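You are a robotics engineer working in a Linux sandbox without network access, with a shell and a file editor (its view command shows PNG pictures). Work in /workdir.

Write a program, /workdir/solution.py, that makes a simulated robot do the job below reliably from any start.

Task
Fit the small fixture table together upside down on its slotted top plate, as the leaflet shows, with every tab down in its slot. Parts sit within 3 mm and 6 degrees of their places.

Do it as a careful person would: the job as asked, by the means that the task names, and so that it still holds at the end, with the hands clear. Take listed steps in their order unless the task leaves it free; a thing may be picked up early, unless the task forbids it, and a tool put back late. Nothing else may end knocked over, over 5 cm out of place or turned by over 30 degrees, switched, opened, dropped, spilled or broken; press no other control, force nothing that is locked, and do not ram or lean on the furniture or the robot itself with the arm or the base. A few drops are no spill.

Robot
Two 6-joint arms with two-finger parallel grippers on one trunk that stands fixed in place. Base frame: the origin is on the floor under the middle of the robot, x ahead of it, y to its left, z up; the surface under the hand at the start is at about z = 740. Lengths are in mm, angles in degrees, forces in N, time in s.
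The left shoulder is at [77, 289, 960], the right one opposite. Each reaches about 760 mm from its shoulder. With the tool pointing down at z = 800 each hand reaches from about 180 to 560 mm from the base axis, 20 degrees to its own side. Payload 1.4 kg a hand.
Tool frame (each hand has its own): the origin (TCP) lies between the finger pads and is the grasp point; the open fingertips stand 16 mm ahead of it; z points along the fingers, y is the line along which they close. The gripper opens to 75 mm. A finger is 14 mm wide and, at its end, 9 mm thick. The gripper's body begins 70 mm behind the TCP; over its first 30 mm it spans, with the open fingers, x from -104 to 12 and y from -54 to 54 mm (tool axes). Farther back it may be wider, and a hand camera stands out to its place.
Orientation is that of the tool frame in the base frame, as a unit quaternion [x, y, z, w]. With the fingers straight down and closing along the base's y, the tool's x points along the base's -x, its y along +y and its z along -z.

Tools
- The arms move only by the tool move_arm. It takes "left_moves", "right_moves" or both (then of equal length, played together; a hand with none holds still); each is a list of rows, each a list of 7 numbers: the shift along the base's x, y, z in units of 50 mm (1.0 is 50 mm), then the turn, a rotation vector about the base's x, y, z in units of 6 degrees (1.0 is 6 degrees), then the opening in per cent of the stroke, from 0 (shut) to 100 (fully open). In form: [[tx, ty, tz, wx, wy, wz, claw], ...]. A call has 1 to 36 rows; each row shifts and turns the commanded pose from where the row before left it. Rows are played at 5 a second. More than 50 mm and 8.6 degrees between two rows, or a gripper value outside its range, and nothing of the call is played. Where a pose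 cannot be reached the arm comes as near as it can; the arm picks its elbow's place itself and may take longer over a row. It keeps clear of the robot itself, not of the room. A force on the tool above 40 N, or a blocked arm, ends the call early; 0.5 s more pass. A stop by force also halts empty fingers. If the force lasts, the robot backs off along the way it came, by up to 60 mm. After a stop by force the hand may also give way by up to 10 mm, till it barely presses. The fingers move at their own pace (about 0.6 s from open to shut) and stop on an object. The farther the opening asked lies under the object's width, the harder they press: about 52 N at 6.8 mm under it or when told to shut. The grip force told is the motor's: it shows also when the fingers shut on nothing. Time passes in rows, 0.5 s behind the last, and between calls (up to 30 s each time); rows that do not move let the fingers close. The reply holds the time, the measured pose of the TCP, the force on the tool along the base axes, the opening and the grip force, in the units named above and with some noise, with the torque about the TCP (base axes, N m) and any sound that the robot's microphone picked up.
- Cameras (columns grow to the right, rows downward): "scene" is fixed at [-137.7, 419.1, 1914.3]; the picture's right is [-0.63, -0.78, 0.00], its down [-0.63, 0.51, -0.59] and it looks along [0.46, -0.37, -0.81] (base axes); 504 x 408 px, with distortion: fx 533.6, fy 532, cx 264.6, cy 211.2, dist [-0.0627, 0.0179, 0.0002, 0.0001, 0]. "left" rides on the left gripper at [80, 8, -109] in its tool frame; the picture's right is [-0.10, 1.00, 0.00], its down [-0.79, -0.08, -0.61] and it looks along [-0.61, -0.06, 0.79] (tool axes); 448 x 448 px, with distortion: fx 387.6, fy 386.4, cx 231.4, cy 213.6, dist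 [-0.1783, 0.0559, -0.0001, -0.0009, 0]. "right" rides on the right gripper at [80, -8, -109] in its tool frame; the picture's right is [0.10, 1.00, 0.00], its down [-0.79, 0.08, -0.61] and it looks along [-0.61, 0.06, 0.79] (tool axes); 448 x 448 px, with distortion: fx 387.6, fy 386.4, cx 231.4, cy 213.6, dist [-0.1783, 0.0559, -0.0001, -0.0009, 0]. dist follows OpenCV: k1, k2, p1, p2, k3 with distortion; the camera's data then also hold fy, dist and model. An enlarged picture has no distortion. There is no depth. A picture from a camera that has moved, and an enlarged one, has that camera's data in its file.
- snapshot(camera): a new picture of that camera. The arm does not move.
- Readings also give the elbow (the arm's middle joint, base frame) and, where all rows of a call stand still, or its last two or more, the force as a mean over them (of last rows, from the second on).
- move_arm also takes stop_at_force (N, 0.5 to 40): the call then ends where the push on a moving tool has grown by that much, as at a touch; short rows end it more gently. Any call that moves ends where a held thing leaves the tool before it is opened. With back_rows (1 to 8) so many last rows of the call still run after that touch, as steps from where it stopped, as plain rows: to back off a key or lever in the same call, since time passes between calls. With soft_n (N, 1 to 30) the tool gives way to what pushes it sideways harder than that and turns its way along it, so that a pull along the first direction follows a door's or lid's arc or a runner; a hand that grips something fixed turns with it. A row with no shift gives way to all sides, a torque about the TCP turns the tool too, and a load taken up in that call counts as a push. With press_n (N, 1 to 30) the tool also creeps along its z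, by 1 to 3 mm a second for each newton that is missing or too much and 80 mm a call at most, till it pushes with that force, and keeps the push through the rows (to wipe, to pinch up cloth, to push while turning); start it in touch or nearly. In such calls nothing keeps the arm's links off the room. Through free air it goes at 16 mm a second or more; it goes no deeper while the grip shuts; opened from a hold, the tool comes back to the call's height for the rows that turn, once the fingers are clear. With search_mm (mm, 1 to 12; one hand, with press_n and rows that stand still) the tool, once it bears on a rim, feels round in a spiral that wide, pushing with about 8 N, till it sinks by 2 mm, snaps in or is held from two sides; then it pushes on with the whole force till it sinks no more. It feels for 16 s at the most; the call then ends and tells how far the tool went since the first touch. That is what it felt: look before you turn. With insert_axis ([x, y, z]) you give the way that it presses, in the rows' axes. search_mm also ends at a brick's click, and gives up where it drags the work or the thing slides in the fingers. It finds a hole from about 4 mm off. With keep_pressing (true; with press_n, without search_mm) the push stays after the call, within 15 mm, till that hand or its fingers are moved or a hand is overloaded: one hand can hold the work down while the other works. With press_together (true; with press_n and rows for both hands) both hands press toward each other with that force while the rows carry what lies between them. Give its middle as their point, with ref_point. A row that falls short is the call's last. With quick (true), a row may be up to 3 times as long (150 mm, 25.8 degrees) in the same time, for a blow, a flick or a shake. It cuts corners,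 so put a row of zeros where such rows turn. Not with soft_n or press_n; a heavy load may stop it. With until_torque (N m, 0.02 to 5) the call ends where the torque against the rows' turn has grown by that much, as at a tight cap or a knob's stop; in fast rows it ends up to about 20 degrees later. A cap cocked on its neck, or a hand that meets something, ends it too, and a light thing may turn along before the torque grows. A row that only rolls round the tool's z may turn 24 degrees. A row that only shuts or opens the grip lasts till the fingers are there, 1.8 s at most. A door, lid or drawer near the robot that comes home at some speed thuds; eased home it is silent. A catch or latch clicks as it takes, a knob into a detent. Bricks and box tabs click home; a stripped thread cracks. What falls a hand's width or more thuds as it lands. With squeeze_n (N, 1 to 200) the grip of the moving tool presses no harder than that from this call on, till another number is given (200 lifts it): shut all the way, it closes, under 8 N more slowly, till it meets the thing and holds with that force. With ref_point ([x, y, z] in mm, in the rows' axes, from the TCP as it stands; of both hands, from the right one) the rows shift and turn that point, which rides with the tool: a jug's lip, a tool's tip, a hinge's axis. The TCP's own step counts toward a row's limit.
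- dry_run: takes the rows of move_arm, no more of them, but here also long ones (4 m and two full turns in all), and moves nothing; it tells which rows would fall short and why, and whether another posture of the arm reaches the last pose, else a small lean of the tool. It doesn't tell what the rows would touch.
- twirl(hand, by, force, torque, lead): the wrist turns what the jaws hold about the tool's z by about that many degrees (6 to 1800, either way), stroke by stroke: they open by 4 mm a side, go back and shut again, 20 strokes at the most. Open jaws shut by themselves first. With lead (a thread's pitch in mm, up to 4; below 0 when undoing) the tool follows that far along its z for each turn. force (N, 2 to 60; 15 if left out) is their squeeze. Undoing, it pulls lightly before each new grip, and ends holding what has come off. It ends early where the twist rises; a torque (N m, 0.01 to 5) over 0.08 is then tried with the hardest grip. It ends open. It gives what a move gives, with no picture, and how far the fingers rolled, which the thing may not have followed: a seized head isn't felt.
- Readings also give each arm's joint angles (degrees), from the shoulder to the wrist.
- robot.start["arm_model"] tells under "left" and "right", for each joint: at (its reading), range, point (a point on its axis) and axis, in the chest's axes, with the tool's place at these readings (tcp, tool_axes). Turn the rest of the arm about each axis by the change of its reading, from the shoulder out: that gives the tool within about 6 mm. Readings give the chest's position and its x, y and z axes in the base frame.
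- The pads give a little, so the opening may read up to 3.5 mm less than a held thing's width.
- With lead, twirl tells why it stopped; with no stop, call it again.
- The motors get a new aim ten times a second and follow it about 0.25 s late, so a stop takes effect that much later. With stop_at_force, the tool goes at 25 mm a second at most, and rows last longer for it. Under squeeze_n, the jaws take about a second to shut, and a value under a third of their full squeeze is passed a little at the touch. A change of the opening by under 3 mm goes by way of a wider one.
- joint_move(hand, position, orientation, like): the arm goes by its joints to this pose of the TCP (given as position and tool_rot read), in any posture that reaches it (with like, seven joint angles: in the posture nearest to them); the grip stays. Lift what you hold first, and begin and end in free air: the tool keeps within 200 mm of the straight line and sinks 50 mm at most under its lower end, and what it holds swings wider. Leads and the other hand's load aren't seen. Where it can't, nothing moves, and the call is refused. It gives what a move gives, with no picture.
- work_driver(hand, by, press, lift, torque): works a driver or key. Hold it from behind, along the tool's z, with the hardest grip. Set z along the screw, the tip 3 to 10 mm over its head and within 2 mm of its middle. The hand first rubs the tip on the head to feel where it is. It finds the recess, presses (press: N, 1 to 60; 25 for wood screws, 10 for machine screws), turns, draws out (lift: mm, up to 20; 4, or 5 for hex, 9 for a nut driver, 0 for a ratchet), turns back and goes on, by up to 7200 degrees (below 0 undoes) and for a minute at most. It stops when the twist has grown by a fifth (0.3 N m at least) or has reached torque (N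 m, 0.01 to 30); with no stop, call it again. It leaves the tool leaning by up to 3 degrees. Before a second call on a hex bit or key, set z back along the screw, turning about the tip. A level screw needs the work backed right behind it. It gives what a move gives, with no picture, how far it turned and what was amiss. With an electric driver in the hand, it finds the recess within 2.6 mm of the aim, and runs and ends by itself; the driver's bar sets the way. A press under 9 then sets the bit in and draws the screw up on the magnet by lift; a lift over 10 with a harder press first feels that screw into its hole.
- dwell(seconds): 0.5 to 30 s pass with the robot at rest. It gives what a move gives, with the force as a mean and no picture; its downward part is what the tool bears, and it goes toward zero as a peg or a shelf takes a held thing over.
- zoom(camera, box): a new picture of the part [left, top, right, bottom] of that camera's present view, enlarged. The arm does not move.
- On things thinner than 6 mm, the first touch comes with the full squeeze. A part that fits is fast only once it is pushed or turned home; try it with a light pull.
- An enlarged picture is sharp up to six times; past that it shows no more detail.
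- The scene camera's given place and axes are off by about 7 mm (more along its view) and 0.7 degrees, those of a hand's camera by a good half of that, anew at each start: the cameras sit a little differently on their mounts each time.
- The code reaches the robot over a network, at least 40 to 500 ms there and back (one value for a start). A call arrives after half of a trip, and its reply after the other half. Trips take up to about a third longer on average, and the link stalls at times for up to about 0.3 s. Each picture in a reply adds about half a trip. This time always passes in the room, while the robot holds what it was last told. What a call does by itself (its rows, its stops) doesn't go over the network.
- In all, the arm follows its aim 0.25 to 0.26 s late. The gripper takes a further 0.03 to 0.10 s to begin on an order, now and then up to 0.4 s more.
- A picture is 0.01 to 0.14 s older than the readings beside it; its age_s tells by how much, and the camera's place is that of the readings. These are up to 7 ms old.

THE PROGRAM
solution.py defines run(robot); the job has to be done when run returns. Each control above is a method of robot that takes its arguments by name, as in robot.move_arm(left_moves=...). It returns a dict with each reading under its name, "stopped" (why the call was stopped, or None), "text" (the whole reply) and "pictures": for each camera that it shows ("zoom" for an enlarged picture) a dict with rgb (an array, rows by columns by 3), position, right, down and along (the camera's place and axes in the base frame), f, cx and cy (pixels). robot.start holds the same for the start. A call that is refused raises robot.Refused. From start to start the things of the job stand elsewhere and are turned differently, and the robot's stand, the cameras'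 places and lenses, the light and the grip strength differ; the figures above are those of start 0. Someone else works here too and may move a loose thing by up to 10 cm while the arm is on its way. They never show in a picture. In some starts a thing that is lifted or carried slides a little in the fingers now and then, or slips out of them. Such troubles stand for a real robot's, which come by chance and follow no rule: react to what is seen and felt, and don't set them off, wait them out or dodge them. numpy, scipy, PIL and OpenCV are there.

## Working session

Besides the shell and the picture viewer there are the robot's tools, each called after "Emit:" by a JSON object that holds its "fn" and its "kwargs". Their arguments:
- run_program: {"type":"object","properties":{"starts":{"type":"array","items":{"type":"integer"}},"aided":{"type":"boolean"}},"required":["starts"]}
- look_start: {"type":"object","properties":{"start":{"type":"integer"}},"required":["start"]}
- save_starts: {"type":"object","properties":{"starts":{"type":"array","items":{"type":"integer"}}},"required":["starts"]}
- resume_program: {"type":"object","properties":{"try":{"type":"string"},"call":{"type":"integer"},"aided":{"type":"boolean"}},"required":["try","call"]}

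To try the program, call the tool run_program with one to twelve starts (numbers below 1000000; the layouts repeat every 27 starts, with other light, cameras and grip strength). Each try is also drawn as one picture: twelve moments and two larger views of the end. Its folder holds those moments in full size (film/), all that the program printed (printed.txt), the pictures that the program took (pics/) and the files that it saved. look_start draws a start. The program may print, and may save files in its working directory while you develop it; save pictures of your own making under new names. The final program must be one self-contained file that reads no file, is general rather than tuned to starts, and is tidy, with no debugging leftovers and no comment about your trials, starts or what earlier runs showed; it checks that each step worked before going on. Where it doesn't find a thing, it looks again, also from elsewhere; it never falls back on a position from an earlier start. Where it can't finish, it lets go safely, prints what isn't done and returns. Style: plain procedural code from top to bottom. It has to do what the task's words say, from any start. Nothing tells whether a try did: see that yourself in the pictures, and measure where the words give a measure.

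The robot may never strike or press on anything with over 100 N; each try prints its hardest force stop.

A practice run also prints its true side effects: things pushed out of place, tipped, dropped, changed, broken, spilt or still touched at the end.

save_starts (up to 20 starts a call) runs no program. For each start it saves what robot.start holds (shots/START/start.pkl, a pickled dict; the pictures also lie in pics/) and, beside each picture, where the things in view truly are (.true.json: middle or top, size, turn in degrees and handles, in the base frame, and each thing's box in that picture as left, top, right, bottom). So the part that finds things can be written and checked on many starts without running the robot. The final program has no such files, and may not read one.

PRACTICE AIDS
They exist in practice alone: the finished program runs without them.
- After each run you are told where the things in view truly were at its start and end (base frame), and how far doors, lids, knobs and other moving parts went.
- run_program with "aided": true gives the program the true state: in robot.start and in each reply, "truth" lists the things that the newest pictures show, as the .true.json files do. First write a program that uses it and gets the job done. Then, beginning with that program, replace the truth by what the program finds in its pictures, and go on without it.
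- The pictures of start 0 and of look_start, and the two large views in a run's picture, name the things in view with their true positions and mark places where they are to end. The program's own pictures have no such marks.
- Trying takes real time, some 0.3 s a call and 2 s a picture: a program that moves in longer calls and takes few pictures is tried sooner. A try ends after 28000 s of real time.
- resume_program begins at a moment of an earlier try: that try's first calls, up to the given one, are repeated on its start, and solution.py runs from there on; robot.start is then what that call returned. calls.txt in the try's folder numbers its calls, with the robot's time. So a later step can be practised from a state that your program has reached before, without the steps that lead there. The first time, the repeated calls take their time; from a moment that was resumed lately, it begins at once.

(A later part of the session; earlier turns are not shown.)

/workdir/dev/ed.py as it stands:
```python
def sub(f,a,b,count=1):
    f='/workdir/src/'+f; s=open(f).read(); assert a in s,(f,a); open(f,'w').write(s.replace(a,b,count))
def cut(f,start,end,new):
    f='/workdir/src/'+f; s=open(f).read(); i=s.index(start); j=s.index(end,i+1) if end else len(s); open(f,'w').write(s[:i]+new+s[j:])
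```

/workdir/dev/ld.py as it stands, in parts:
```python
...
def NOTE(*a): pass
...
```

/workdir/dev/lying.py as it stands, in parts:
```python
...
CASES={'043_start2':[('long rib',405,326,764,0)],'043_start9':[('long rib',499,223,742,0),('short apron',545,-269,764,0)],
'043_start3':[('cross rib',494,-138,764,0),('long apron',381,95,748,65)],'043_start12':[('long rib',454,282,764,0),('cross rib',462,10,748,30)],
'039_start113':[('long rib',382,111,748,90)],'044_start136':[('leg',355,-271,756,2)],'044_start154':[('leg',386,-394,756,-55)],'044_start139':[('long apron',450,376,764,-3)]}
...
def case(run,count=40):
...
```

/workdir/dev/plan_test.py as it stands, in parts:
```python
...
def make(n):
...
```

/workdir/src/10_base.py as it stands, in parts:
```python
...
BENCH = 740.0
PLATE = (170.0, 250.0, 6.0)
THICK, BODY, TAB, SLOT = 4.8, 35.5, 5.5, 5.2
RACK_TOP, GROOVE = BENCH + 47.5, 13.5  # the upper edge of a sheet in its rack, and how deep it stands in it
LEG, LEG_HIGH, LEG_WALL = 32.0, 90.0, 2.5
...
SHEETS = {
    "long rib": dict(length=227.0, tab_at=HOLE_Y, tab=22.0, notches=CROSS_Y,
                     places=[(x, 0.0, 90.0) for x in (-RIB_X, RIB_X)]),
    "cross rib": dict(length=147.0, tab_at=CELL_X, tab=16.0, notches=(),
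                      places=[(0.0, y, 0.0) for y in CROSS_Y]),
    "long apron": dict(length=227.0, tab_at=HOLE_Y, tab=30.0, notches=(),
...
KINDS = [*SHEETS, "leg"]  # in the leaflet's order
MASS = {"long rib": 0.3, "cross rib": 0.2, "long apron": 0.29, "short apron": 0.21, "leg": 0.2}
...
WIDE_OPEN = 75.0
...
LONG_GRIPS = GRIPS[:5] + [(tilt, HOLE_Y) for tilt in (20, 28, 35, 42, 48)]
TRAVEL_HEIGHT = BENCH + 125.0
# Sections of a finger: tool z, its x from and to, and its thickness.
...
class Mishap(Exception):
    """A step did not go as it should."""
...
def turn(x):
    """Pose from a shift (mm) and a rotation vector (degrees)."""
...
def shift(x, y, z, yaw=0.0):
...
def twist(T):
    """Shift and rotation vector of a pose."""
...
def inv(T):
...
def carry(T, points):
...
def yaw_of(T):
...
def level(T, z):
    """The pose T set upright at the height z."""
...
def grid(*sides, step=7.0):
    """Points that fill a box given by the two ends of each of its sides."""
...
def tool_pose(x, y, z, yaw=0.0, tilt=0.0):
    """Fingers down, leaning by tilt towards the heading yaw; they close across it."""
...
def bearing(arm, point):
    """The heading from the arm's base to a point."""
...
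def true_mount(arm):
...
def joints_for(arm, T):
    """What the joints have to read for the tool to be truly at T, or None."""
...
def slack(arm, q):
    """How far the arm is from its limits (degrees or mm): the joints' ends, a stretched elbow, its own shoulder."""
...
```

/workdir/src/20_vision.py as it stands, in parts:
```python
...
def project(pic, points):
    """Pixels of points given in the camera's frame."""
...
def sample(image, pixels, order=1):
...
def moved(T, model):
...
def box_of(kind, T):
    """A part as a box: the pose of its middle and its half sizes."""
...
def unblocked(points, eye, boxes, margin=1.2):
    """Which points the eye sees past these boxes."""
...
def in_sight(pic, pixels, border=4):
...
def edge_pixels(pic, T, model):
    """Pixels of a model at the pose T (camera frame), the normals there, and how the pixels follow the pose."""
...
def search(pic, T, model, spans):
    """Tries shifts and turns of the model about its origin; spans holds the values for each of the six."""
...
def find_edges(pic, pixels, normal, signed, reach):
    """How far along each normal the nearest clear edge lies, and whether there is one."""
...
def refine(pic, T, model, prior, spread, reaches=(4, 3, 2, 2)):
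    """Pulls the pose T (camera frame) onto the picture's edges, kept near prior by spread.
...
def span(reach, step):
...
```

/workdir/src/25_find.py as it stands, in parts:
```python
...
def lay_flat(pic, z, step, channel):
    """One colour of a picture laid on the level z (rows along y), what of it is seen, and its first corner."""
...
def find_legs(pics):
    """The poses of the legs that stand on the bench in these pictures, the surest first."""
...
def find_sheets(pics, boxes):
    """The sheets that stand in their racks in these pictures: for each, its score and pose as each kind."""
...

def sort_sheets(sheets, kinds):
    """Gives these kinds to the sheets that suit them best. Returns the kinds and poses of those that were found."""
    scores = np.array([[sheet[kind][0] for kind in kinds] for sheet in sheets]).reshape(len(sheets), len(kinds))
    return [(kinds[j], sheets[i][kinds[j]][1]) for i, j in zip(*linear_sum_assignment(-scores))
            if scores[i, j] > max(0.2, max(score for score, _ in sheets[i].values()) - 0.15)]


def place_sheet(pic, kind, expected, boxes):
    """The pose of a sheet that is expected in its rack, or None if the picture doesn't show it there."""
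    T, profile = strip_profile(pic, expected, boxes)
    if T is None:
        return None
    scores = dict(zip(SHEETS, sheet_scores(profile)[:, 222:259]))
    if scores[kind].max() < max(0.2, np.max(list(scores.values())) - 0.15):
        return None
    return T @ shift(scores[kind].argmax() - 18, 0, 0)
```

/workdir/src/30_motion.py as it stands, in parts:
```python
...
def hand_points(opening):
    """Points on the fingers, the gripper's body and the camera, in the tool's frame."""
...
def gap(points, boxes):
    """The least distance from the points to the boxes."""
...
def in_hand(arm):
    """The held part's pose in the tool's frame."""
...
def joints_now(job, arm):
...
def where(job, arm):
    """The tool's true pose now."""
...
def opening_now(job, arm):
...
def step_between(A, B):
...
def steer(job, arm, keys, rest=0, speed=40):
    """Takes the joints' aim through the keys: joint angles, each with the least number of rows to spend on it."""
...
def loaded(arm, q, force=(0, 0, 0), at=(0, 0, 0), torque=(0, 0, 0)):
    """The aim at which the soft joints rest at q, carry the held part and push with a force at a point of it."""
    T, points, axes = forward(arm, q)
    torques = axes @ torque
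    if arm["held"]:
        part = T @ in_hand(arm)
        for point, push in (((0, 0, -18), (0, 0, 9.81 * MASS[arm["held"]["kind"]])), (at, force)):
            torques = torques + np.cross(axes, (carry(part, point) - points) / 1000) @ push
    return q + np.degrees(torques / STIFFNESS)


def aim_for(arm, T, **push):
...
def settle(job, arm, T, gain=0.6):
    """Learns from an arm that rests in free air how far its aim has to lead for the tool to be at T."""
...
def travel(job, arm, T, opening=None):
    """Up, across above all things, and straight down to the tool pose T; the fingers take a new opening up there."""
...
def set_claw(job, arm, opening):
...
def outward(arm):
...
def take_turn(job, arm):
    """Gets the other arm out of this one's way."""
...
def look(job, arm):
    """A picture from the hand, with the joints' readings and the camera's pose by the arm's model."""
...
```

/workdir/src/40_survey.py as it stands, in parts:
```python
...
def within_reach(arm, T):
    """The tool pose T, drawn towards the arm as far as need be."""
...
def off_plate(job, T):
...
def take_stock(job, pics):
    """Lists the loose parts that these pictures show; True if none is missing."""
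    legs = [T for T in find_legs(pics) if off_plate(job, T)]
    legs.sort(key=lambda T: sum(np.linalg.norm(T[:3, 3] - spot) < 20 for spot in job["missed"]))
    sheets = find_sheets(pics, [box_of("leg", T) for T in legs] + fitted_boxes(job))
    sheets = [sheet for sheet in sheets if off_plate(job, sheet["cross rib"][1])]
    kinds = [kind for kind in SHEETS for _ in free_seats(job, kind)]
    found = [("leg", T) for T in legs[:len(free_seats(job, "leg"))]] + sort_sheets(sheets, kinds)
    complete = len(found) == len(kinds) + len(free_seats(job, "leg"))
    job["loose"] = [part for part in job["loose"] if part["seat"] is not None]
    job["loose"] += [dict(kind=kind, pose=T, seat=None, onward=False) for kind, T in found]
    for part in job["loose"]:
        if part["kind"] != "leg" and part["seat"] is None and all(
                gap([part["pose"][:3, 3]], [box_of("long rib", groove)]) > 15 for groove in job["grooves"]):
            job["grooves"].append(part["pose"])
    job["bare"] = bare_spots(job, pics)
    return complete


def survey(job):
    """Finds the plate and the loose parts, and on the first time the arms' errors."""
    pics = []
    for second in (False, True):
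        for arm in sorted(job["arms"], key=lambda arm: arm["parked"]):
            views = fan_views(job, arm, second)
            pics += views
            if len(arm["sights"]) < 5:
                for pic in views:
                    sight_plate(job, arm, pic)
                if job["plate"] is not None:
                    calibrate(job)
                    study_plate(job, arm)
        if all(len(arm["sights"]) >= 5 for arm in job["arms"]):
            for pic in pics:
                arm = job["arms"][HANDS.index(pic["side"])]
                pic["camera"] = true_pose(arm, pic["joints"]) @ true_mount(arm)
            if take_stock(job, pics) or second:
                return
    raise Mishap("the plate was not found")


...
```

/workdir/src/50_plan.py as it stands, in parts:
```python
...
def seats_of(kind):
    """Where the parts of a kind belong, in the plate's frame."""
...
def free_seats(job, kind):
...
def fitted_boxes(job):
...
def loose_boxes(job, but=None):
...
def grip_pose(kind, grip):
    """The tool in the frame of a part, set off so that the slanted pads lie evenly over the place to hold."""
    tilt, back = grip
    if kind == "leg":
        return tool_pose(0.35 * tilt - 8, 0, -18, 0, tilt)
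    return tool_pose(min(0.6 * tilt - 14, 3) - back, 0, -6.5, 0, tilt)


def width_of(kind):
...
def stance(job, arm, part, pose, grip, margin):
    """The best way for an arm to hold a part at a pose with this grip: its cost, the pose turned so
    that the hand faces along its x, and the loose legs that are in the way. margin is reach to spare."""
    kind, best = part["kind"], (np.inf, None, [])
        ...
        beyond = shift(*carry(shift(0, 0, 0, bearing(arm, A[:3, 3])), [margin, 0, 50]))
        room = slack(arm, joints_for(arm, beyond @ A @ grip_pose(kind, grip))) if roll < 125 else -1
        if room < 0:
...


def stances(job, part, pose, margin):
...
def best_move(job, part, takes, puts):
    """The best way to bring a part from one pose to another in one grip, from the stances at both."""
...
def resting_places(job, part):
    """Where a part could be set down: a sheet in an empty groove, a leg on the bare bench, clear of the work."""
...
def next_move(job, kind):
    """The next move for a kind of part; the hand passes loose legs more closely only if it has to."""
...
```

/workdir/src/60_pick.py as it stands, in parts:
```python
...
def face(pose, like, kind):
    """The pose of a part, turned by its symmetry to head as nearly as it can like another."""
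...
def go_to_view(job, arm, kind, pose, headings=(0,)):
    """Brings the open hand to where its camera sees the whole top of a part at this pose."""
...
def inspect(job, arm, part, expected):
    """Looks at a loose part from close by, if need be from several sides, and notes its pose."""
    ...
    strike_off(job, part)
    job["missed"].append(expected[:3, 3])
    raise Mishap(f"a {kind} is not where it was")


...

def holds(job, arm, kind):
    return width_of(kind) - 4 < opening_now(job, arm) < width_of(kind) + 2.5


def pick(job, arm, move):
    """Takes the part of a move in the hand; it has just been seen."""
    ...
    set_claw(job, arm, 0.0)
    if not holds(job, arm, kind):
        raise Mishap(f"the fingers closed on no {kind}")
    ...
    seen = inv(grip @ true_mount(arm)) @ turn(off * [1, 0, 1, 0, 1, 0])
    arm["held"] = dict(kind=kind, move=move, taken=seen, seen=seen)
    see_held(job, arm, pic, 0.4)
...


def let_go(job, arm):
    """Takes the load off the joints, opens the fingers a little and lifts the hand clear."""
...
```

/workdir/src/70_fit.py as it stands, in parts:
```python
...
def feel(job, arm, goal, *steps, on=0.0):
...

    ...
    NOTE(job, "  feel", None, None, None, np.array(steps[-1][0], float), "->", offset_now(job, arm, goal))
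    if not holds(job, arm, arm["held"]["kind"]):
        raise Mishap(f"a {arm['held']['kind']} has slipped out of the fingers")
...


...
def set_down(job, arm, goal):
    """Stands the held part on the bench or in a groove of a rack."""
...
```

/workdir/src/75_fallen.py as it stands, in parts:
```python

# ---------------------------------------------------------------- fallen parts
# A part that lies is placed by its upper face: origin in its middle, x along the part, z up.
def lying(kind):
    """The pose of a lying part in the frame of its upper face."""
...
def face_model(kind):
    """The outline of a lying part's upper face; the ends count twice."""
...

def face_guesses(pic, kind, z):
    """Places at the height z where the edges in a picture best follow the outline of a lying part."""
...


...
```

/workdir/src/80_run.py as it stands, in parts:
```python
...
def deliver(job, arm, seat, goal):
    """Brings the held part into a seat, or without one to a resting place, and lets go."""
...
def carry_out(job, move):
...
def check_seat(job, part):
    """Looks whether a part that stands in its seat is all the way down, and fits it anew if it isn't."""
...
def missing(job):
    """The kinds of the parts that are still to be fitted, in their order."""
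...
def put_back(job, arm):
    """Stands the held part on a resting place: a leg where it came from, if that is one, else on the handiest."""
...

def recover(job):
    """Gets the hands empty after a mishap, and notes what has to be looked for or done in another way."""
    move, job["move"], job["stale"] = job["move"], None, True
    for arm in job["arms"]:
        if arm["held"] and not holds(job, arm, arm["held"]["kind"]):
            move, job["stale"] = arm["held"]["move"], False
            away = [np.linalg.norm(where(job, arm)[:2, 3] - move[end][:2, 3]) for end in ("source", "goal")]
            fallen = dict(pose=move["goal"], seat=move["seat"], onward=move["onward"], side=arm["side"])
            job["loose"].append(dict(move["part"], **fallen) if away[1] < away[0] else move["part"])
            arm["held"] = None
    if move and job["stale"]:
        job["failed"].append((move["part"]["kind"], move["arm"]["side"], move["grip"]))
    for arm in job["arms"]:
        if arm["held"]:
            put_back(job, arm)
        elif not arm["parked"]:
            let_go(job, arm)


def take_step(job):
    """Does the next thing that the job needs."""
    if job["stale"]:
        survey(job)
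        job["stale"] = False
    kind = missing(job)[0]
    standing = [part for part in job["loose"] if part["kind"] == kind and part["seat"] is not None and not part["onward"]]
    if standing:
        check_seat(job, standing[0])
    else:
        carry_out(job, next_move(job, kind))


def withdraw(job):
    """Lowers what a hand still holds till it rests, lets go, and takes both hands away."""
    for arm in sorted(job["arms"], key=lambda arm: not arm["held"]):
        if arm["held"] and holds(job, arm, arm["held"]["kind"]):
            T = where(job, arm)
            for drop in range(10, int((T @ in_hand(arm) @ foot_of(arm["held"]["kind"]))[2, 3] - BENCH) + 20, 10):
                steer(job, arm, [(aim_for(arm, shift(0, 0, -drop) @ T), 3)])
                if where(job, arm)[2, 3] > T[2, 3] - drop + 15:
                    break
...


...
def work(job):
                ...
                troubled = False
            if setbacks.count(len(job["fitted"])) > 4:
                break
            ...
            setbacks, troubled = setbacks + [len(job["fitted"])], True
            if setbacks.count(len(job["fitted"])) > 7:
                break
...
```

```bash
cd /workdir; python3 - <<'E'
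exec(open('dev/ed.py').read())
cut('75_fallen.py','def face_guesses',None,'''def face_points(kind):
    """Points well inside a lying part's upper face."""
    long, wide = face_model(kind)[:, :2].min(0) + 6
    return grid((long, -long), (wide, -wide), (0, 0), step=4)


def not_steel(red, green, blue):
    """Where the colours are those of wood or of the bench."""
    return (blue < 0.8 * red) | (green > 1.08 * np.maximum(red, blue))


def face_guesses(pic, kind, z):
    """Places at the height z where a picture shows something like a lying part: even steel inside its outline."""
    step, model, inside = 3.0, face_model(kind), face_points(kind)
    (red, seen, low), (green, _, _), (blue, _, _) = (lay_flat(pic, z, step, channel) for channel in range(3))
    edges = sum((cv2.Sobel(c, -1, 1, 0) + 1j * cv2.Sobel(c, -1, 0, 1)) ** 2 for c in (red, green, blue)) / 192
    edges *= cv2.erode(np.uint8(seen), np.ones((3, 3))) / (np.abs(edges) + 16)
    marks = np.float32(np.dstack([edges.real, edges.imag, np.maximum(np.abs(edges), seen & not_steel(red, green, blue))]))
    half, guesses = int(model[:, 0].max() / step) + 4, []
    marks = np.pad(cv2.GaussianBlur(marks, (0, 0), 0.5), [(half, half), (half, half), (0, 0)])
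    for yaw in range(0, 180 if kind == "leg" else 360, 4):
        T, pattern = shift(0, 0, 0, yaw), np.zeros((2 * half + 1, 2 * half + 1, 3), np.float32)
        across = moved(T, model)[:, 6:8] @ [1, 1j]
        for channel, (points, values) in enumerate([(model, (across ** 2).real), (model, (across ** 2).imag), (inside, -1)]):
            u, v = np.rint(carry(T, points[:, :3])[:, :2].T / step + half).astype(int)
            np.add.at(pattern[..., channel], (v, u), values / len(points))
        _, score, _, at = cv2.minMaxLoc(cv2.matchTemplate(marks, pattern, cv2.TM_CCORR))
        guesses.append((score, shift(*(low + step * np.array(at)), z, yaw)))
    return [T for _, T in sorted(guesses, key=lambda guess: -guess[0])[:4]]


def fit_face(pic, kind, T, boxes):
    """Fits a lying part's upper face near the pose T. Returns its pose and how well it shows, from 0 to 1."""
    whole, inside, prior = face_model(kind), face_points(kind), inv(pic["camera"]) @ T
    model = whole[unblocked(carry(T, whole[:, :3]), pic["camera"][:3, 3], boxes, -1)]
    if in_sight(pic, project(pic, carry(prior, model[:, :3]))).sum() < 0.55 * len(whole):
        return T, 0.0, None
    prior = search(pic, prior, model[::2], [span(8, 1), span(6, 1), span(8, 4), [0], [0], span(3, 1)])
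    seen = refine(pic, prior, model, prior, [5, 5, 6, 3, 3, 3], (3, 2, 2))[0]
    pixels, normal, _ = edge_pixels(pic, seen, model)
    miss, found = find_edges(pic, pixels, normal, model[:, 9], 2)
    met, shown = found & (np.abs(miss) < 1), in_sight(pic, pixels)
    sides = [model[:, 6] < 0, model[:, 6] > 0, model[:, 7] < 0, model[:, 7] > 0, model[:, 1] > BODY / 2 + 1]
    shares = [((met & shown & side).sum() + 1) / ((shown & side).sum() + 2) for side in sides[:4 if kind == "leg" else 5]]
    pixels = project(pic, carry(seen, inside))
    pixels = pixels[in_sight(pic, pixels)]
    rough = sample(pic["slopes"][..., 2] + pic["slopes"][..., 4], pixels) > 6
    even = 1 - np.mean(rough | not_steel(*(sample(colour, pixels) for colour in pic["colours"])))
    return pic["camera"] @ seen, np.prod(shares) ** (1 / len(shares)) * min(1, even / 0.7), np.r_[shares, even]
''')
E
cat > /tmp/t.py <<'E'
__name__='x'
exec(open('/workdir/dev/lying.py').read())
for run in sys.argv[1:]:
    job,pics=case(run,38)
    boxes=loose_boxes(job)+fitted_boxes(job)
    for t in CASES[run]:
        t0=time.time(); kind=t[0]; c=np.array(t[1:4],float)
        v=sorted(pics,key=lambda p:np.linalg.norm(project(p,carry(inv(p['camera']),c))-[230,120])+np.linalg.norm(p['camera'][:3,3]-c)/4)[:3]
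        G=[(*fit_face(p,kind,T,boxes),p['n']) for p in v for z in (3,21,43) for T in face_guesses(p,kind,BENCH+z+width_of(kind))]
        G.sort(key=lambda g:-g[1]); print(run,t,[p['n'] for p in v],'%.0fs'%(time.time()-t0))
        ok=lambda F: np.linalg.norm(F[:2,3]-t[1:3])<25 and abs((yaw_of(F)-t[4]+90)%180-90)<9
        for tag,g in (('OK ',[g for g in G if ok(g[0])][:1]),('BAD',[g for g in G if not ok(g[0])][:1])):
            for F,s,d,n in g: print('   ',tag,n,'%.2f'%s,np.round(F[:3,3]),'%.0f'%yaw_of(F),d)
E
(python3 /tmp/t.py 043_start2 043_start9 044_start136 044_start139 > /tmp/o1 2>&1 &  python3 /tmp/t.py 043_start3 043_start12 039_start113 044_start154 > /tmp/o2 2>&1; wait); cat /tmp/o1 /tmp/o2
```

```text
043_start2 ('long rib', 405, 326, 764, 0) [60, 33, 32] 13s
    OK  60 0.90 [390. 333. 773.] -179 [0.96 0.96 0.96 0.94 0.72 0.79]
    BAD 32 0.45 [372. 336. 809.] -179 [0.04 0.96 0.99 0.83 0.89 0.64]
043_start9 ('long rib', 499, 223, 742, 0) [38, 65, 61] 15s
    OK  61 0.96 [497. 227. 755.] 0 [0.96 0.96 0.96 0.99 0.94 0.84]
    BAD 38 0.56 [654.  53. 790.] 91 [0.62 0.5  0.63 0.58 0.5  0.74]
043_start9 ('short apron', 545, -269, 764, 0) [54, 46, 47] 9s
    OK  54 0.96 [ 555. -265.  768.] 180 [0.96 0.96 0.98 0.98 0.94 0.76]
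    BAD 46 0.90 [ 571. -264.  744.] 0 [0.96 0.96 0.74 0.91 0.94 0.82]
044_start136 ('leg', 355, -271, 756, 2) [125, 97, 98] 4s
    BAD 125 0.96 [ 342. -285.  772.] 90 [0.95 0.95 0.97 0.97 1.  ]
044_start139 ('long apron', 450, 376, 764, -3) [95, 74, 105] 10s
    OK  95 0.93 [447. 364. 779.] -4 [0.96 0.96 0.97 0.9  0.86 0.75]
    BAD 95 0.00 [394.  35. 748.] 0 None
043_start3 ('cross rib', 494, -138, 764, 0) [53, 46, 45] 11s
    OK  45 0.79 [ 494. -137.  770.] 180 [0.96 0.96 0.98 0.98 0.93 0.58]
    BAD 53 0.72 [644.  41. 743.] 93 [0.96 0.5  0.76 0.88 0.62 0.77]
043_start3 ('long apron', 381, 95, 748, 65) [62, 35, 34] 14s
    BAD 34 0.74 [191.  91. 802.] -90 [0.5  0.5  0.97 0.99 0.95 1.  ]
043_start12 ('long rib', 454, 282, 764, 0) [33, 65, 61] 11s
    OK  61 0.85 [452. 285. 765.] 180 [0.96 0.96 0.99 0.55 0.89 0.87]
    BAD 65 0.82 [426. 290. 802.] -180 [0.88 0.5  0.98 0.98 0.9  0.84]
043_start12 ('cross rib', 462, 10, 748, 30) [37, 45, 58] 9s
    OK  45 0.90 [459.   5. 755.] 30 [0.96 0.96 0.94 0.88 0.79 0.89]
    BAD 58 0.74 [614. -60. 796.] 86 [0.96 0.5  0.6  0.95 0.8  0.77]
039_start113 ('long rib', 382, 111, 748, 90) [81, 80, 73] 12s
    OK  73 0.95 [384.  93. 763.] 85 [0.96 0.96 0.92 0.96 0.94 0.82]
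    BAD 73 0.38 [598.  47. 783.] 153 [0.71 0.38 0.47 0.62 0.5  0.51]
044_start154 ('leg', 386, -394, 756, -55) [137, 127, 126] 4s
    OK  127 0.89 [ 378. -398.  775.] 123 [0.95 0.95 0.97 0.71 0.94]
    BAD 127 0.35 [555. -83. 814.] 57 [0.45 0.25 0.53 0.24 0.88]
```

```bash
cd /workdir; cat dev/x_drop.py; python3 - <<'E'
exec(open('dev/ed.py').read())
# vision part moves to its own file
s=open('src/75_fallen.py').read()
s=s.replace("return T, 0.0, None","return T, 0.0").replace(", np.r_[shares, even]","").replace("fallen parts","finding fallen parts")
open('src/27_lying.py','w').write(s)
open('src/75_fallen.py','w').write('''

# ---------------------------------------------------------------- picking up what has fallen
def find_fallen(job, kind, place):
    """Looks round a place for a part that lies. Returns the pose of its upper face, or None."""
    arm = min(job["arms"], key=lambda arm: np.linalg.norm(place[:2] - arm["points"][0][:2]))
    take_turn(job, arm)
    for back, aside in ((110, 0), (110, 90), (110, -90), (200, 0), (20, 0)):
        T = within_reach(arm, shift(*place[:2], 0, bearing(arm, place)) @ tool_pose(-back, aside, 1000, 0, 2))
        if T is not None:
            travel(job, arm, T, WIDE_OPEN)
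            pic = look(job, arm)
            fits = [fit_face(pic, kind, guess, loose_boxes(job) + fitted_boxes(job)) for height in (3, 21, 43)
                    for guess in face_guesses(pic, kind, BENCH + height + width_of(kind))
                    if np.linalg.norm(guess[:2, 3] - place[:2]) < 180]
            top, score = max(fits, key=lambda fit: fit[1], default=(None, 0.0))
            NOTE(job, "fallen", pic if fits else None, inv(pic["camera"]) @ top if fits else None, face_model(kind), "%.2f" % score, twist(top) if fits else "")
            if score > 0.8:
                return top
    return None


def see_fallen(job, arm, kind, top):
    """The pose of a lying part's upper face, seen from close by."""
    take_turn(job, arm)
    for headings in ((0, 180), (30, 210), (-30, 150)):
        go_to_view(job, arm, kind, shift(0, 0, 45) @ top, headings)
        pic = look(job, arm)
        guesses = [top] + [T for T in face_guesses(pic, kind, top[2, 3]) if np.linalg.norm(T[:3, 3] - top[:3, 3]) < 60]
        fit, score = max((fit_face(pic, kind, T, loose_boxes(job) + fitted_boxes(job)) for T in guesses), key=lambda fit: fit[1])
        NOTE(job, "lying", pic, inv(pic["camera"]) @ fit, face_model(kind), "%.2f" % score, twist(fit))
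        if score > 0.75:
            return fit
    raise Mishap(f"a fallen {kind} can't be made out")


def obstacles(job):
    """The plate, the racks and all parts that stand, as boxes."""
    racks = [(level(groove, BENCH), np.array([80, 11, RACK_TOP - BENCH - BODY - TAB + GROOVE + 1])) for groove in job["grooves"]]
    return loose_boxes(job) + fitted_boxes(job) + racks + [(level(job["plate"], BENCH), np.array(PLATE) * [0.5, 0.5, 1])]


def on_tips(tilt):
    """The tool's pose when its fingertips stand on the origin."""
    return tool_pose(0, 0, 0, 0, tilt) @ shift(-6, 0, -16)


def pinches(arm, kind, top):
    """Ways to take a lying part by its two sides: a cost, the tool's pose, the part's pose and the width to hold."""
    for yaw in (0, 180):
        if kind == "leg":
            pose = top @ shift(0, 0, 0, yaw) @ lying(kind)
            yield 0, pose @ grip_pose(kind, LYING_GRIP), pose, LEG
        else:  # near the end that will be far from the other hand
            tab = TAB * (abs(PINCH_AT - SHEETS[kind]["tab_at"]) < SHEETS[kind]["tab"] / 2)
            for tilt in (3, 12, 22, 32):
                T = top @ shift(outward(arm) * PINCH_AT, tab / 2, -THICK, yaw) @ shift(-4, 0, 0) @ on_tips(tilt)
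                yield tilt / 3, T, top @ lying(kind), BODY + tab


def best_pinch(job, kind, top):
    """The best arm and way to take a lying part, or None if the fingers have no room."""
    options = []
    for arm in job["arms"]:
        for cost, T, pose, width in pinches(arm, kind, top):
            hand = carry(shift(0, 0, 5) @ T, hand_points(width + 12))
            if gap(hand, obstacles(job)) > 1.5:
                room = min(slack(arm, joints_for(arm, shift(0, 0, height) @ T)) for height in (0, 50))
                if room > 0:
                    options.append((cost + max(0, 15 - room) + max(0, 8 - gap(hand, obstacles(job))), arm, T, pose, width))
    return min(options, key=lambda option: option[0], default=[None])[1:] or None


def drag_clear(job, kind, top):
    """Drags a lying part with the fingertips to where it can be taken. Returns where it should be then."""
    body = carry(shift(0, 0, 3) @ top, face_points(kind))
    ways = [top[:3, :2] @ (along, across) for along in (0, -25, 25, -50, 50) for across in range(-40, 41, 4)]
    for way in sorted(ways, key=np.linalg.norm)[1:]:
        if all(gap(body + share * way, obstacles(job)) > 1 for share in (0.5, 1)) and best_pinch(job, kind, shift(*way) @ top):
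            break
    else:
        raise Mishap(f"a fallen {kind} can't be got at")
    touches = [(arm, top @ shift(0, 0, 0, yaw) @ on_tips(tilt)) for tilt in (8, 22, 36) for arm in job["arms"] for yaw in (0, 180)]
    arm, T = max(touches, key=lambda touch: min(slack(touch[0], joints_for(*touch)), 12)
                 + 2 * min(gap(carry(touch[1], hand_points(0.0))[::2] + [0, 0, 3], obstacles(job)), 6))
    take_turn(job, arm)
    travel(job, arm, shift(0, 0, 25) @ T, 0.0)
    steer(job, arm, [(aim_for(arm, T), 4), (aim_for(arm, T, force=(0, 0, -7)), 3)], rest=1)
    T, length = where(job, arm), np.linalg.norm(way) + 3
    along = way / np.linalg.norm(way)
    for pull in range(7):
        steer(job, arm, [(aim_for(arm, shift(*(length * along)) @ T, force=pull * along - [0, 0, 7]), 3 if pull else 8)], rest=1)
        NOTE(job, "  drag", None, None, None, way, step_between(T, where(job, arm)))
        if step_between(T, where(job, arm))[:3] @ along > length - 2:
            break
    let_go(job, arm)
    return shift(*way) @ top


def pinch(job, arm, kind, T, pose, width):
    """Takes a lying part by its two sides; for a sheet the fingertips go down to what it lies on."""
    travel(job, arm, shift(0, 0, 45) @ T, width + 12)
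    steer(job, arm, [(aim_for(arm, shift(0, 0, 12) @ T), 4)], rest=2)
    settle(job, arm, shift(0, 0, 12) @ T)
    deeper = 0 if kind == "leg" else 5
    steer(job, arm, [(aim_for(arm, shift(0, 0, -deeper) @ T), 4), (aim_for(arm, shift(0, 0, -deeper) @ T, force=(0, 0, -0.6 * deeper)), 2)], rest=1)
    NOTE(job, "pinch", None, None, None, step_between(T, where(job, arm)))
    set_claw(job, arm, 0.0)
    NOTE(job, "pinched", None, None, None, step_between(T, where(job, arm)), opening_now(job, arm))
    if abs(opening_now(job, arm) - width) > (4 if kind == "leg" else 8):
        raise Mishap(f"the fingers closed on no fallen {kind}")
    off = twist(inv(T) @ where(job, arm)) * [1, 0, 1, 0, 1, 0]
    seen = inv(T @ turn(off) @ true_mount(arm)) @ pose
    arm["held"] = dict(kind=kind, width=opening_now(job, arm) + 1, move=None, pinched=where(job, arm), taken=seen, seen=seen)


def lay_down(job, arm):
    """Lays a pinched part back where it lay."""
    T = arm["held"]["pinched"]
    travel(job, arm, shift(0, 0, 15) @ T)
    steer(job, arm, [(aim_for(arm, T), 4)], rest=1)
    let_go(job, arm)


def stand_up(job, arm):
    """Turns a pinched leg upright and stands it on the bench."""
    part = dict(kind="leg", pose=where(job, arm) @ in_hand(arm), seat=None, onward=False)
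    places = sorted(resting_places(job, part), key=lambda pose: abs(np.linalg.norm(pose[:2, 3] - arm["points"][0][:2]) - 340))
    options = [stance(job, arm, part, pose @ shift(0, 0, 0, yaw), LYING_GRIP, 3) for pose in places[:25] for yaw in (0, 30, 60)]
    cost, goal, _ = min([option for option in options if not option[2]], key=lambda option: option[0], default=(np.inf, None, []))
    if cost == np.inf:
        raise Mishap("there is no room to stand a fallen leg up")
    set_down(job, arm, goal)
    job["loose"].append(dict(part, pose=level(where(job, arm) @ in_hand(arm), goal[2, 3])))
    let_go(job, arm)


def see_offered(job, arm, part):
    """Notes the pose of a sheet that the other hand holds out, looking at its free side."""
    kind, side = part["kind"], -outward(arm)
    flip = shift(0, 0, 0, 90 - 90 * -side) @ inv(lying(kind))
    for heading in (50, 35, 65):
        T = level(part["pose"], part["pose"][2, 3]) @ shift(0, 0, 0, side * heading) @ tool_pose(-115, 0, 45, 0, 12)
        travel(job, arm, T, WIDE_OPEN)
        pic = look(job, arm)
        fits = [fit_face(pic, kind, shift(0, 0, up) @ part["pose"] @ shift(along, 0, 0) @ flip, []) for up in (-9, 0, 9) for along in (-8, 8)]
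        fit, score = max(fits, key=lambda fit: fit[1])
        NOTE(job, "offered", pic, inv(pic["camera"]) @ fit, face_model(kind), "%.2f" % score, twist(inv(part["pose"]) @ fit @ inv(flip)))
        if score > 0.7:
            part["pose"] = fit @ inv(flip)
            return
    raise Mishap(f"a {kind} is not seen in the other hand")


def hand_over(job, giver):
    """Holds a pinched sheet out upright; the other hand takes it by its upper edge and stands it in a groove or a seat."""
    kind, taker = giver["held"]["kind"], next(arm for arm in job["arms"] if arm is not giver)
    offered = shift(*HAND_OVER, bearing(giver, HAND_OVER) + 90 * outward(giver))
    part = dict(kind=kind, pose=offered, seat=None, onward=False)
    takes = {key: take if job["arms"][key[0]] is taker and key[1][0] < 36 else (np.inf, None, [])
             for key, take in stances(job, part, offered, 0).items()}
    places = [(pose, None) for pose in resting_places(job, part)] + [(job["plate"] @ seat, seat) for seat in free_seats(job, kind)]
    moves = [dict(best_move(job, part, takes, stances(job, part, pose, 3)), seat=seat) for pose, seat in places]
    move = min(moves, key=lambda move: move["cost"] + 40 * (move["seat"] is not None) + 99 * len(move["blockers"]))
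    if move["cost"] == np.inf or move["blockers"]:
        raise Mishap(f"there is no place to stand a fallen {kind} in")
    flip = shift(0, 0, 0, 90 + 90 * outward(giver))
    travel(job, giver, offered @ flip @ inv(in_hand(giver)))
    part["pose"], taker["parked"] = where(job, giver) @ in_hand(giver) @ flip, False
    NOTE(job, "OFFER", None, None, None, joints_now(job, giver), opening_now(job, giver), move["grip"], move["goal"][:2, 3], move["seat"] is not None)
    see_offered(job, taker, part)
    pick(job, taker, move)
    giver["held"], T = None, where(job, giver)
    set_claw(job, giver, BODY + TAB + 16)
    steer(job, giver, [(aim_for(giver, T @ shift(0, 0, -back)), 3) for back in (30, 70)])
    take_turn(job, taker)
    deliver(job, taker, move["seat"], move["goal"])


def pick_up_fallen(job, kind, place):
    """Looks for a fallen part round a place and, if it is there, stands it up again."""
    top, seer = find_fallen(job, kind, place), None
    if top is None:
        return
    job["missed"].append((kind, top[:3, 3]))
    for _ in range(6):
        way = best_pinch(job, kind, top)
        if way and way[0] is seer:
            pinch(job, seer, kind, *way[1:])
            return stand_up(job, seer) if kind == "leg" else hand_over(job, seer)
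        if not way and seer:
            top = drag_clear(job, kind, top)
            way = best_pinch(job, kind, top)
        seer = way[0] if way else min(job["arms"], key=lambda arm: np.linalg.norm(top[:2, 3] - arm["points"][0][:2]))
        top = see_fallen(job, seer, kind, top)
    raise Mishap(f"a fallen {kind} can't be dragged clear")
''')
sub('10_base.py','TRAVEL_HEIGHT =','''LYING_GRIP = (-50, 0.0)  # for a leg that lies: the hand leans back once the leg stands
PINCH_AT = 55.0  # how far from its middle a sheet that lies is taken
HAND_OVER = (320.0, 0.0, 945.0)  # where one hand takes a sheet from the other
TRAVEL_HEIGHT =''')
sub('50_plan.py','tool_pose(0.35 * tilt - 8, 0, -18, 0, tilt)','tool_pose(0.35 * tilt - 8 if tilt > 0 else 3, 0, -18, 0, tilt)')
sub('50_plan.py','if roll < 125 else -1','if roll < 125 - min(grip[0], 0) / 2 else -1')
cut('30_motion.py','    torques = axes @ torque','    return q + np','''    part, mass = (T @ in_hand(arm), MASS[arm["held"]["kind"]]) if arm["held"] else (T, 0.0)
    torques = axes @ torque
    for point, push in (((0, 0, -18), (0, 0, 9.81 * mass)), (at, force)):
        torques = torques + np.cross(axes, (carry(part, point) - points) / 1000) @ push
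''')
sub('60_pick.py','''def holds(job, arm, kind):
    return width_of(kind) - 4 < opening_now(job, arm) < width_of(kind) + 2.5''','''def holds(job, arm, width):
    return width - 4 < opening_now(job, arm) < width + 2.5''')
sub('60_pick.py','if not holds(job, arm, kind):','if not holds(job, arm, width_of(kind)):')
sub('60_pick.py','dict(kind=kind, move=move, taken','dict(kind=kind, width=width_of(kind), move=move, taken')
sub('60_pick.py','job["missed"].append(expected[:3, 3])','job["missed"].append((kind, expected[:3, 3]))')
sub('70_fit.py','holds(job, arm, arm["held"]["kind"])','holds(job, arm, arm["held"]["width"])')
sub('80_run.py','holds(job, arm, arm["held"]["kind"])','holds(job, arm, arm["held"]["width"])',9)
E
grep -n "GROOVE\b" src/10_base.py; sed -n '/^def take_stock/,/^def see_plate/p' src/40_survey.py | head -5
```

```text
def drop(job,kind,index,where_,lean):
    parts=sorted([p for p in job['loose'] if p['kind']==kind],key=lambda p:abs(p['pose'][1,3]-job['plate'][1,3])); part=parts[index]
    st=stances(job,part,part['pose'],0); move=best_move(job,part,st,st); arm=move['arm']
    take_turn(job,arm); inspect(job,arm,part,move['source']); pick(job,arm,move)
    if where_ is None: goal=part['pose']; off=(0,-5*np.sign(lean),18,lean,0,0); feel(job,arm,goal,((0,0,20,0,0,0),FREE,4),(off,FREE,3),(off,FREE,2))
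    else:
        goal=face(where_,part['pose'],kind); travel(job,arm,tool_for(arm,goal,(0,0,25,lean,0,0)))
    arm['held']=None; set_claw(job,arm,24); steer(job,arm,[(joints_for(arm,shift(0,0,60)@where(job,arm)),4)])
def run(robot):
    job=new_job(Counting(robot))
    try:
        survey(job); P=job['plate']; k=int(round(P[0,3]/50))%3, int(round(P[1,3]/50)); say(k)
        px,py=P[:2,3]
        if px<410: drop(job,'long rib',1,None,-10); drop(job,'cross rib',1,None,10)
        elif px>470: drop(job,'long rib',0,None,10); drop(job,'short apron',0,None,-10)
        elif py>100: drop(job,'long apron',0,shift(px-88,py,782,70),-12); drop(job,'cross rib',2,None,-10)
        else: drop(job,'long rib',0,None,-10); drop(job,'cross rib',0,shift(px+10,py-30,782,30),12)
        job['stale']=True
        for arm in job['arms']: park(job,arm)
        os.makedirs('states',exist_ok=True); save(job,'states/%d'%NCALL[0]); say('---- call',NCALL[0])
        say('survey from',len(LOG)); survey(job)
        for p in job['loose']: say(p['kind'],p['pose'][:2,3].round())
    finally:
        save(job); dump()
16:RACK_TOP, GROOVE = BENCH + 47.5, 13.5  # the upper edge of a sheet in its rack, and how deep it stands in it
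def take_stock(job, pics):
    """Lists the loose parts that these pictures show; True if none is missing."""
    legs = [T for T in find_legs(pics) if off_plate(job, T)]
    legs.sort(key=lambda T: sum(np.linalg.norm(T[:3, 3] - spot) < 20 for spot in job["missed"]))
    sheets = find_sheets(pics, [box_of("leg", T) for T in legs] + fitted_boxes(job))
```

```bash
cd /workdir; python3 - <<'E'
exec(open('dev/ed.py').read())
sub('75_fallen.py','flip = shift(0, 0, 0, 90 - 90 * -side) @','flip = shift(0, 0, 0, 90 + 90 * side) @')
sub('75_fallen.py','flip = shift(0, 0, 0, 90 + 90 * outward(giver))','flip = shift(0, 0, 0, 90 - 90 * outward(giver))')
sub('75_fallen.py','tool_pose(-115, 0, 45, 0, 12)','tool_pose(-68, 0, 97, 0, 23)')
cut('25_find.py','def sort_sheets','def place_sheet','''def sort_sheets(sheets, kinds, known):
    """Gives these kinds to the sheets that suit them best. Returns the kinds and poses of those that were found.

    A sheet that stands where one of the known parts stood is more likely of that part's kind."""
    scores = np.zeros((len(sheets), len(SHEETS)))
    for (i, sheet), (j, kind) in itertools.product(enumerate(sheets), enumerate(SHEETS)):
        score, T = sheet[kind]
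        scores[i, j] = score + 0.3 * any(part["kind"] == kind and np.linalg.norm(part["pose"][:3, 3] - T[:3, 3]) < 15 for part in known)
    columns = [list(SHEETS).index(kind) for kind in kinds]
    return [(kinds[j], sheets[i][kinds[j]][1]) for i, j in zip(*linear_sum_assignment(-scores[:, columns]))
            if scores[i, columns[j]] > max(0.2, scores[i].max() - 0.15)]


''')
cut('40_survey.py','def take_stock','    for part in job["loose"]:\n        if part["kind"] != "leg" and part["seat"] is None and all','''def lacking(job):
    """The kinds of which fewer parts are known than the table needs."""
    return [kind for kind in KINDS
            if sum(part["kind"] == kind for part in job["fitted"] + job["loose"]) < len(seats_of(kind))]


def take_stock(job, pics):
    """Lists the loose parts that these pictures show, the grooves of the racks and the bare places."""
    legs = [T for T in find_legs(pics) if off_plate(job, T)]
    legs.sort(key=lambda T: sum(np.linalg.norm(T[:3, 3] - place) < 20 for _, place in job["missed"]))
    sheets = find_sheets(pics, [box_of("leg", T) for T in legs] + fitted_boxes(job))
    sheets = [sheet for sheet in sheets if off_plate(job, sheet["cross rib"][1])]
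    kinds = [kind for kind in SHEETS for _ in free_seats(job, kind)]
    found = [("leg", T) for T in legs[:len(free_seats(job, "leg"))]] + sort_sheets(sheets, kinds, job["loose"])
    job["missed"] += [(part["kind"], part["pose"][:3, 3]) for part in job["loose"] if part["seat"] is None
                      and all(np.linalg.norm(part["pose"][:3, 3] - T[:3, 3]) > 20 for _, T in found)]
    job["loose"] = [part for part in job["loose"] if part["seat"] is not None]
    job["loose"] += [dict(kind=kind, pose=T, seat=None, onward=False) for kind, T in found]
''')
sub('40_survey.py','    return complete\n','')
sub('40_survey.py','            if take_stock(job, pics) or second:\n','            take_stock(job, pics)\n            if second or not lacking(job):\n')
cut('80_run.py','def recover','def withdraw','''def recover(job):
    """Gets the hands empty after a mishap, and notes what has to be looked for or done in another way."""
    move, job["move"], job["stale"], slipped = job["move"], None, True, None
    for arm in sorted(job["arms"], key=lambda arm: bool(arm["held"])):
        if arm["held"] and not holds(job, arm, arm["held"]["width"]):
            job["missed"].append((arm["held"]["kind"], where(job, arm)[:3, 3]))
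            arm["held"], slipped = None, arm
        if not arm["held"] and not arm["parked"]:
            let_go(job, arm)
        elif arm["held"]:
            take_turn(job, arm)
            put_back(job, arm) if arm["held"]["move"] else lay_down(job, arm)
    if move and slipped:  # it may still stand where it was taken or where it was to go
        away = [np.linalg.norm(where(job, slipped)[:2, 3] - move[end][:2, 3]) for end in ("source", "goal")]
        arrived = dict(pose=move["goal"], seat=move["seat"], onward=move["onward"], side=slipped["side"])
        part = dict(move["part"], **arrived) if away[1] < away[0] else move["part"]
        inspect(job, slipped, part, part["pose"])
        job["loose"].append(part)
        job["stale"] = False
    elif move:
        job["failed"].append((move["part"]["kind"], move["arm"]["side"], move["grip"]))


def take_step(job):
    """Does the next thing that the job needs."""
    if job["stale"]:
        survey(job)
        job["stale"] = False
        for kind, place in job["missed"][::-1][:5]:
            if kind in lacking(job):
                pick_up_fallen(job, kind, place)
    kind = missing(job)[0]
    standing = [part for part in job["loose"] if part["kind"] == kind and part["seat"] is not None and not part["onward"]]
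    if standing:
        check_seat(job, standing[0])
    else:
        carry_out(job, next_move(job, kind))


''')
sub('80_run.py','if setbacks.count(len(job["fitted"])) > 4:','if setbacks.count(len(job["fitted"])) > 6:')
sub('80_run.py','if setbacks.count(len(job["fitted"])) > 7:','if setbacks.count(len(job["fitted"])) > 9:')
E
cat > /tmp/t.py <<'E'
__name__='x'
exec(open('/workdir/dev/plan_test.py').read())
job=make(3)
for giver in job['arms']:
    taker=[a for a in job['arms'] if a is not giver][0]
    offered = shift(*HAND_OVER, bearing(giver, HAND_OVER) + 90 * outward(giver)); flip = shift(0, 0, 0, 90 - 90 * outward(giver))
    for c,T,pose,w in pinches(giver,'long rib',shift(400,0,766)):
        G=offered@flip@inv(pose)@T; q=joints_for(giver,G); print(giver['side'],c*3,None if q is None else q.round(),'%.0f'%slack(giver,q),G[:3,3].round())
    for h in (50,35,65):
        q=joints_for(taker,offered@shift(0,0,0,-outward(taker)*h)@tool_pose(-68,0,97,0,23)); print(' view',h,q.round(),'%.0f'%slack(taker,q))
    part=dict(kind='long rib',pose=offered,seat=None,onward=False)
    print({k[1]:round(v[0]) for k,v in stances(job,part,offered,0).items() if job['arms'][k[0]] is taker and v[0]<99})
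for arm in job['arms'][1:]:
  part=dict(kind='leg')
  for x,y in ((250,-100),(300,-250),(350,-400),(420,-400),(330,0),(250,-450)):
    print((x,y),[round(min(stance(dict(job,loose=[]),arm,part,shift(x,y,830,w),LYING_GRIP,3)[0],99)) for w in (0,15,30,45,60,75)],
      [None if not (b:=best_pinch(dict(job,loose=[],grooves=[]),'leg',shift(x,y,772,w))) else b[0]['side'][0] for w in range(0,180,20)])
E
python3 /tmp/t.py
```

```text
left 3.0 [  26.   35.  161. -107.   70.   90.] -19 [353.  47. 924.]
left 12.0 [  33.   35.  164. -111.   86.   90.] -23 [351.  46. 924.]
left 22.0 [  41.   35.  165. -112.  104.   90.] -24 [349.  44. 924.]
left 32.0 [  50.   35.  164. -111.  123.   90.] -23 [347.  42. 924.]
left 3.0 [  44.   35.  165. -112.   82.  -90.] -24 [352.  46. 924.]
left 12.0 [  36.   35.  165. -112.   65.  -90.] -24 [353.  48. 924.]
left 22.0 [  28.   35.  163. -109.   47.  -90.] -21 [355.  50. 924.]
left 32.0 [  22.   35.  158. -104.   31.  -90.] -16 [358.  52. 924.]
 view 50 [ 38.  11.  76.  77.  72. -50.] 11
 view 35 [ 42.   6.  83.  70.  77. -32.] 18
 view 65 [ 36.  18.  67.  85.  69. -68.] 3
{(5, 0.0): 10, (12, 0.0): 0, (20, 0.0): 0, (28, 0.0): 0, (35, 0.0): 0, (20, 52.45): 0, (28, 52.45): 0, (35, 52.45): 0, (42, 52.45): 0, (48, 52.45): 0}
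right 3.0 [  44.   35.  165. -112.   82.  -90.] -24 [352. -46. 924.]
right 12.0 [  36.   35.  165. -112.   65.  -90.] -24 [353. -48. 924.]
right 22.0 [  28.   35.  163. -109.   47.  -90.] -21 [355. -50. 924.]
right 32.0 [  22.   35.  158. -104.   31.  -90.] -16 [358. -52. 924.]
right 3.0 [  26.   35.  161. -107.   70.   90.] -19 [353. -47. 924.]
right 12.0 [  33.   35.  164. -111.   86.   90.] -23 [351. -46. 924.]
right 22.0 [  41.   35.  165. -112.  104.   90.] -24 [349. -44. 924.]
right 32.0 [  50.   35.  164. -111.  123.   90.] -23 [347. -42. 924.]
 view 50 [ 38.  11.  76.  77.  72. -50.] 11
 view 35 [ 42.   6.  83.  70.  77. -32.] 18
 view 65 [ 37.  18.  67.  85.  69. -68.] 3
{(5, 0.0): 10, (12, 0.0): 0, (20, 0.0): 0, (28, 0.0): 0, (35, 0.0): 0, (20, 52.45): 0, (28, 52.45): 0, (35, 52.45): 0, (42, 52.45): 0, (48, 52.45): 0}
(250, -100) [4, 4, 4, 3, 3, 4] ['l', 'l', 'l', 'l', 'l', 'l', 'l', 'l', 'l']
(300, -250) [3, 3, 2, 4, 4, 4] ['r', None, 'r', 'r', 'l', 'l', 'l', 'l', 'l']
(350, -400) [4, 4, 5, 4, 3, 3] ['r', 'r', 'r', 'r', 'r', 'r', 'r', 'r', 'r']
(420, -400) [4, 4, 99, 4, 3, 3] ['r', 'r', 'r', 'r', 'r', 'r', 'r', 'r', 'r']
(330, 0) [99, 4, 4, 3, 3, 4] ['l', 'l', 'r', 'r', 'r', 'l', 'l', 'l', 'l']
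(250, -450) [4, 4, 4, 3, 3, 4] ['r', 'r', 'r', 'r', 'r', 'r', 'r', None, 'r']
```

```bash
cd /workdir; cat > /tmp/t.py <<'E'
__name__='x'
exec(open('/workdir/dev/plan_test.py').read())
job=make(3); job['loose']=[]
giver,taker=job['arms']
for P in [(x,y,z) for x in (360,400,440) for y in (-20,-60,-100,-140) for z in (900,945,990)]:
    offered = shift(*P, bearing(giver, P) + 90); 
    gs=[joints_for(giver,offered@inv(pose)@T) for c,T,pose,w in pinches(giver,'long rib',shift(400,0,766))]
    vs=[joints_for(taker,offered@shift(0,0,0,h)@tool_pose(-68,0,97,0,23)) for h in (50,35)]
    ps=[joints_for(taker,shift(0,0,32)@offered@grip_pose('long rib',(t,0))) for t in (12,20,35)]
    print(P,'give %.0f'%min(slack(giver,q) for q in gs),gs[0][1:4].round(),'view',[round(slack(taker,q)) for q in vs],'pick',[round(slack(taker,q)) for q in ps],[None if q is None else round(q[2]) for q in vs+ps])
E
python3 /tmp/t.py
```

```text
(360, -20, 900) give -26 [  49.  149. -110.] view [17, 25] pick [29, 41, 64] [81, 88, 79, 89, 108]
(360, -20, 945) give -14 [ 35. 152. -99.] view [6, 14] pick [19, 31, 54] [67, 76, 69, 80, 100]
(360, -20, 990) give 1 [ 20. 152. -85.] view [-7, 2] pick [7, 20, 43] [48, 60, 55, 68, 90]
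(360, -60, 900) give -19 [  49.  142. -103.] view [18, 25] pick [32, 43, 61] [87, 94, 88, 97, 114]
(360, -60, 945) give -8 [ 36. 145. -93.] view [7, 14] pick [22, 33, 54] [74, 82, 78, 88, 106]
(360, -60, 990) give 5 [ 24. 145. -81.] view [-5, 3] pick [11, 22, 44] [58, 67, 66, 77, 96]
(360, -100, 900) give -12 [ 50. 135. -97.] view [17, 24] pick [34, 44, 56] [92, 99, 95, 103, 119]
(360, -100, 945) give -2 [ 38. 138. -88.] view [7, 14] pick [24, 34, 54] [80, 87, 86, 94, 111]
(360, -100, 990) give 9 [ 27. 138. -77.] view [-5, 3] pick [13, 24, 44] [64, 72, 74, 83, 101]
(360, -140, 900) give -5 [ 51. 127. -90.] view [16, 22] pick [35, 45, 51] [95, 102, 100, 108, 124]
(360, -140, 945) give 3 [ 41. 130. -82.] view [5, 12] pick [25, 34, 54] [83, 90, 91, 99, 115]
(360, -140, 990) give 13 [ 31. 130. -73.] view [-6, 1] pick [14, 24, 43] [68, 76, 80, 89, 105]
(400, -20, 900) give -19 [  49.  143. -103.] view [11, 20] pick [25, 38, 62] [66, 76, 67, 79, 100]
(400, -20, 945) give -8 [ 36. 145. -93.] view [-2, 8] pick [14, 27, 52] [49, 62, 56, 69, 91]
(400, -20, 990) give 5 [ 23. 146. -81.] view [-99, -6] pick [0, 16, 41] [None, 41, 36, 55, 81]
(400, -60, 900) give -13 [ 50. 136. -98.] view [12, 21] pick [28, 40, 63] [73, 83, 77, 87, 106]
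(400, -60, 945) give -3 [ 38. 139. -89.] view [1, 10] pick [18, 30, 53] [59, 70, 67, 78, 98]
(400, -60, 990) give 8 [ 27. 139. -78.] view [-15, -3] pick [6, 19, 43] [35, 52, 52, 66, 88]
(400, -100, 900) give -6 [ 51. 129. -92.] view [13, 21] pick [31, 42, 64] [79, 88, 84, 94, 111]
(400, -100, 945) give 2 [ 40. 131. -84.] view [1, 10] pick [20, 32, 53] [65, 75, 75, 85, 103]
(400, -100, 990) give 12 [ 30. 132. -74.] view [-13, -2] pick [9, 21, 43] [46, 59, 62, 73, 93]
(400, -140, 900) give -0 [ 53. 121. -86.] view [12, 20] pick [32, 43, 60] [83, 91, 90, 99, 115]
(400, -140, 945) give 7 [ 43. 123. -79.] view [1, 9] pick [22, 33, 53] [70, 79, 81, 90, 107]
(400, -140, 990) give 16 [ 34. 124. -70.] view [-12, -2] pick [11, 22, 43] [51, 63, 69, 79, 97]
(440, -20, 900) give -12 [ 50. 136. -97.] view [0, 13] pick [18, 33, 58] [44, 60, 52, 67, 90]
(440, -20, 945) give -3 [ 38. 138. -88.] view [-99, -1] pick [4, 22, 48] [None, 41, 34, 55, 81]
(440, -20, 990) give 8 [ 27. 139. -78.] view [-99, -99] pick [-99, 7, 38] [None, None, None, 35, 70]
(440, -60, 900) give -7 [ 51. 129. -92.] view [4, 15] pick [23, 36, 60] [55, 68, 63, 76, 96]
(440, -60, 945) give 2 [ 40. 132. -84.] view [-12, 3] pick [12, 25, 50] [33, 53, 51, 65, 88]
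(440, -60, 990) give 12 [ 30. 132. -74.] view [-99, -99] pick [-5, 13, 40] [None, None, 26, 50, 77]
(440, -100, 900) give -1 [ 52. 122. -87.] view [6, 16] pick [26, 38, 61] [63, 74, 72, 83, 102]
(440, -100, 945) give 6 [ 43. 125. -79.] view [-8, 4] pick [15, 28, 51] [45, 60, 61, 73, 93]
(440, -100, 990) give 16 [ 33. 125. -71.] view [-99, -11] pick [2, 17, 41] [None, 37, 44, 60, 83]
(440, -140, 900) give 4 [ 54. 114. -81.] view [6, 16] pick [28, 39, 61] [67, 78, 78, 88, 106]
(440, -140, 945) give 11 [ 46. 117. -75.] view [-7, 4] pick [18, 29, 51] [51, 65, 68, 79, 98]
(440, -140, 990) give 20 [ 37. 117. -67.] view [-99, -10] pick [6, 18, 41] [None, 44, 54, 66, 88]
```

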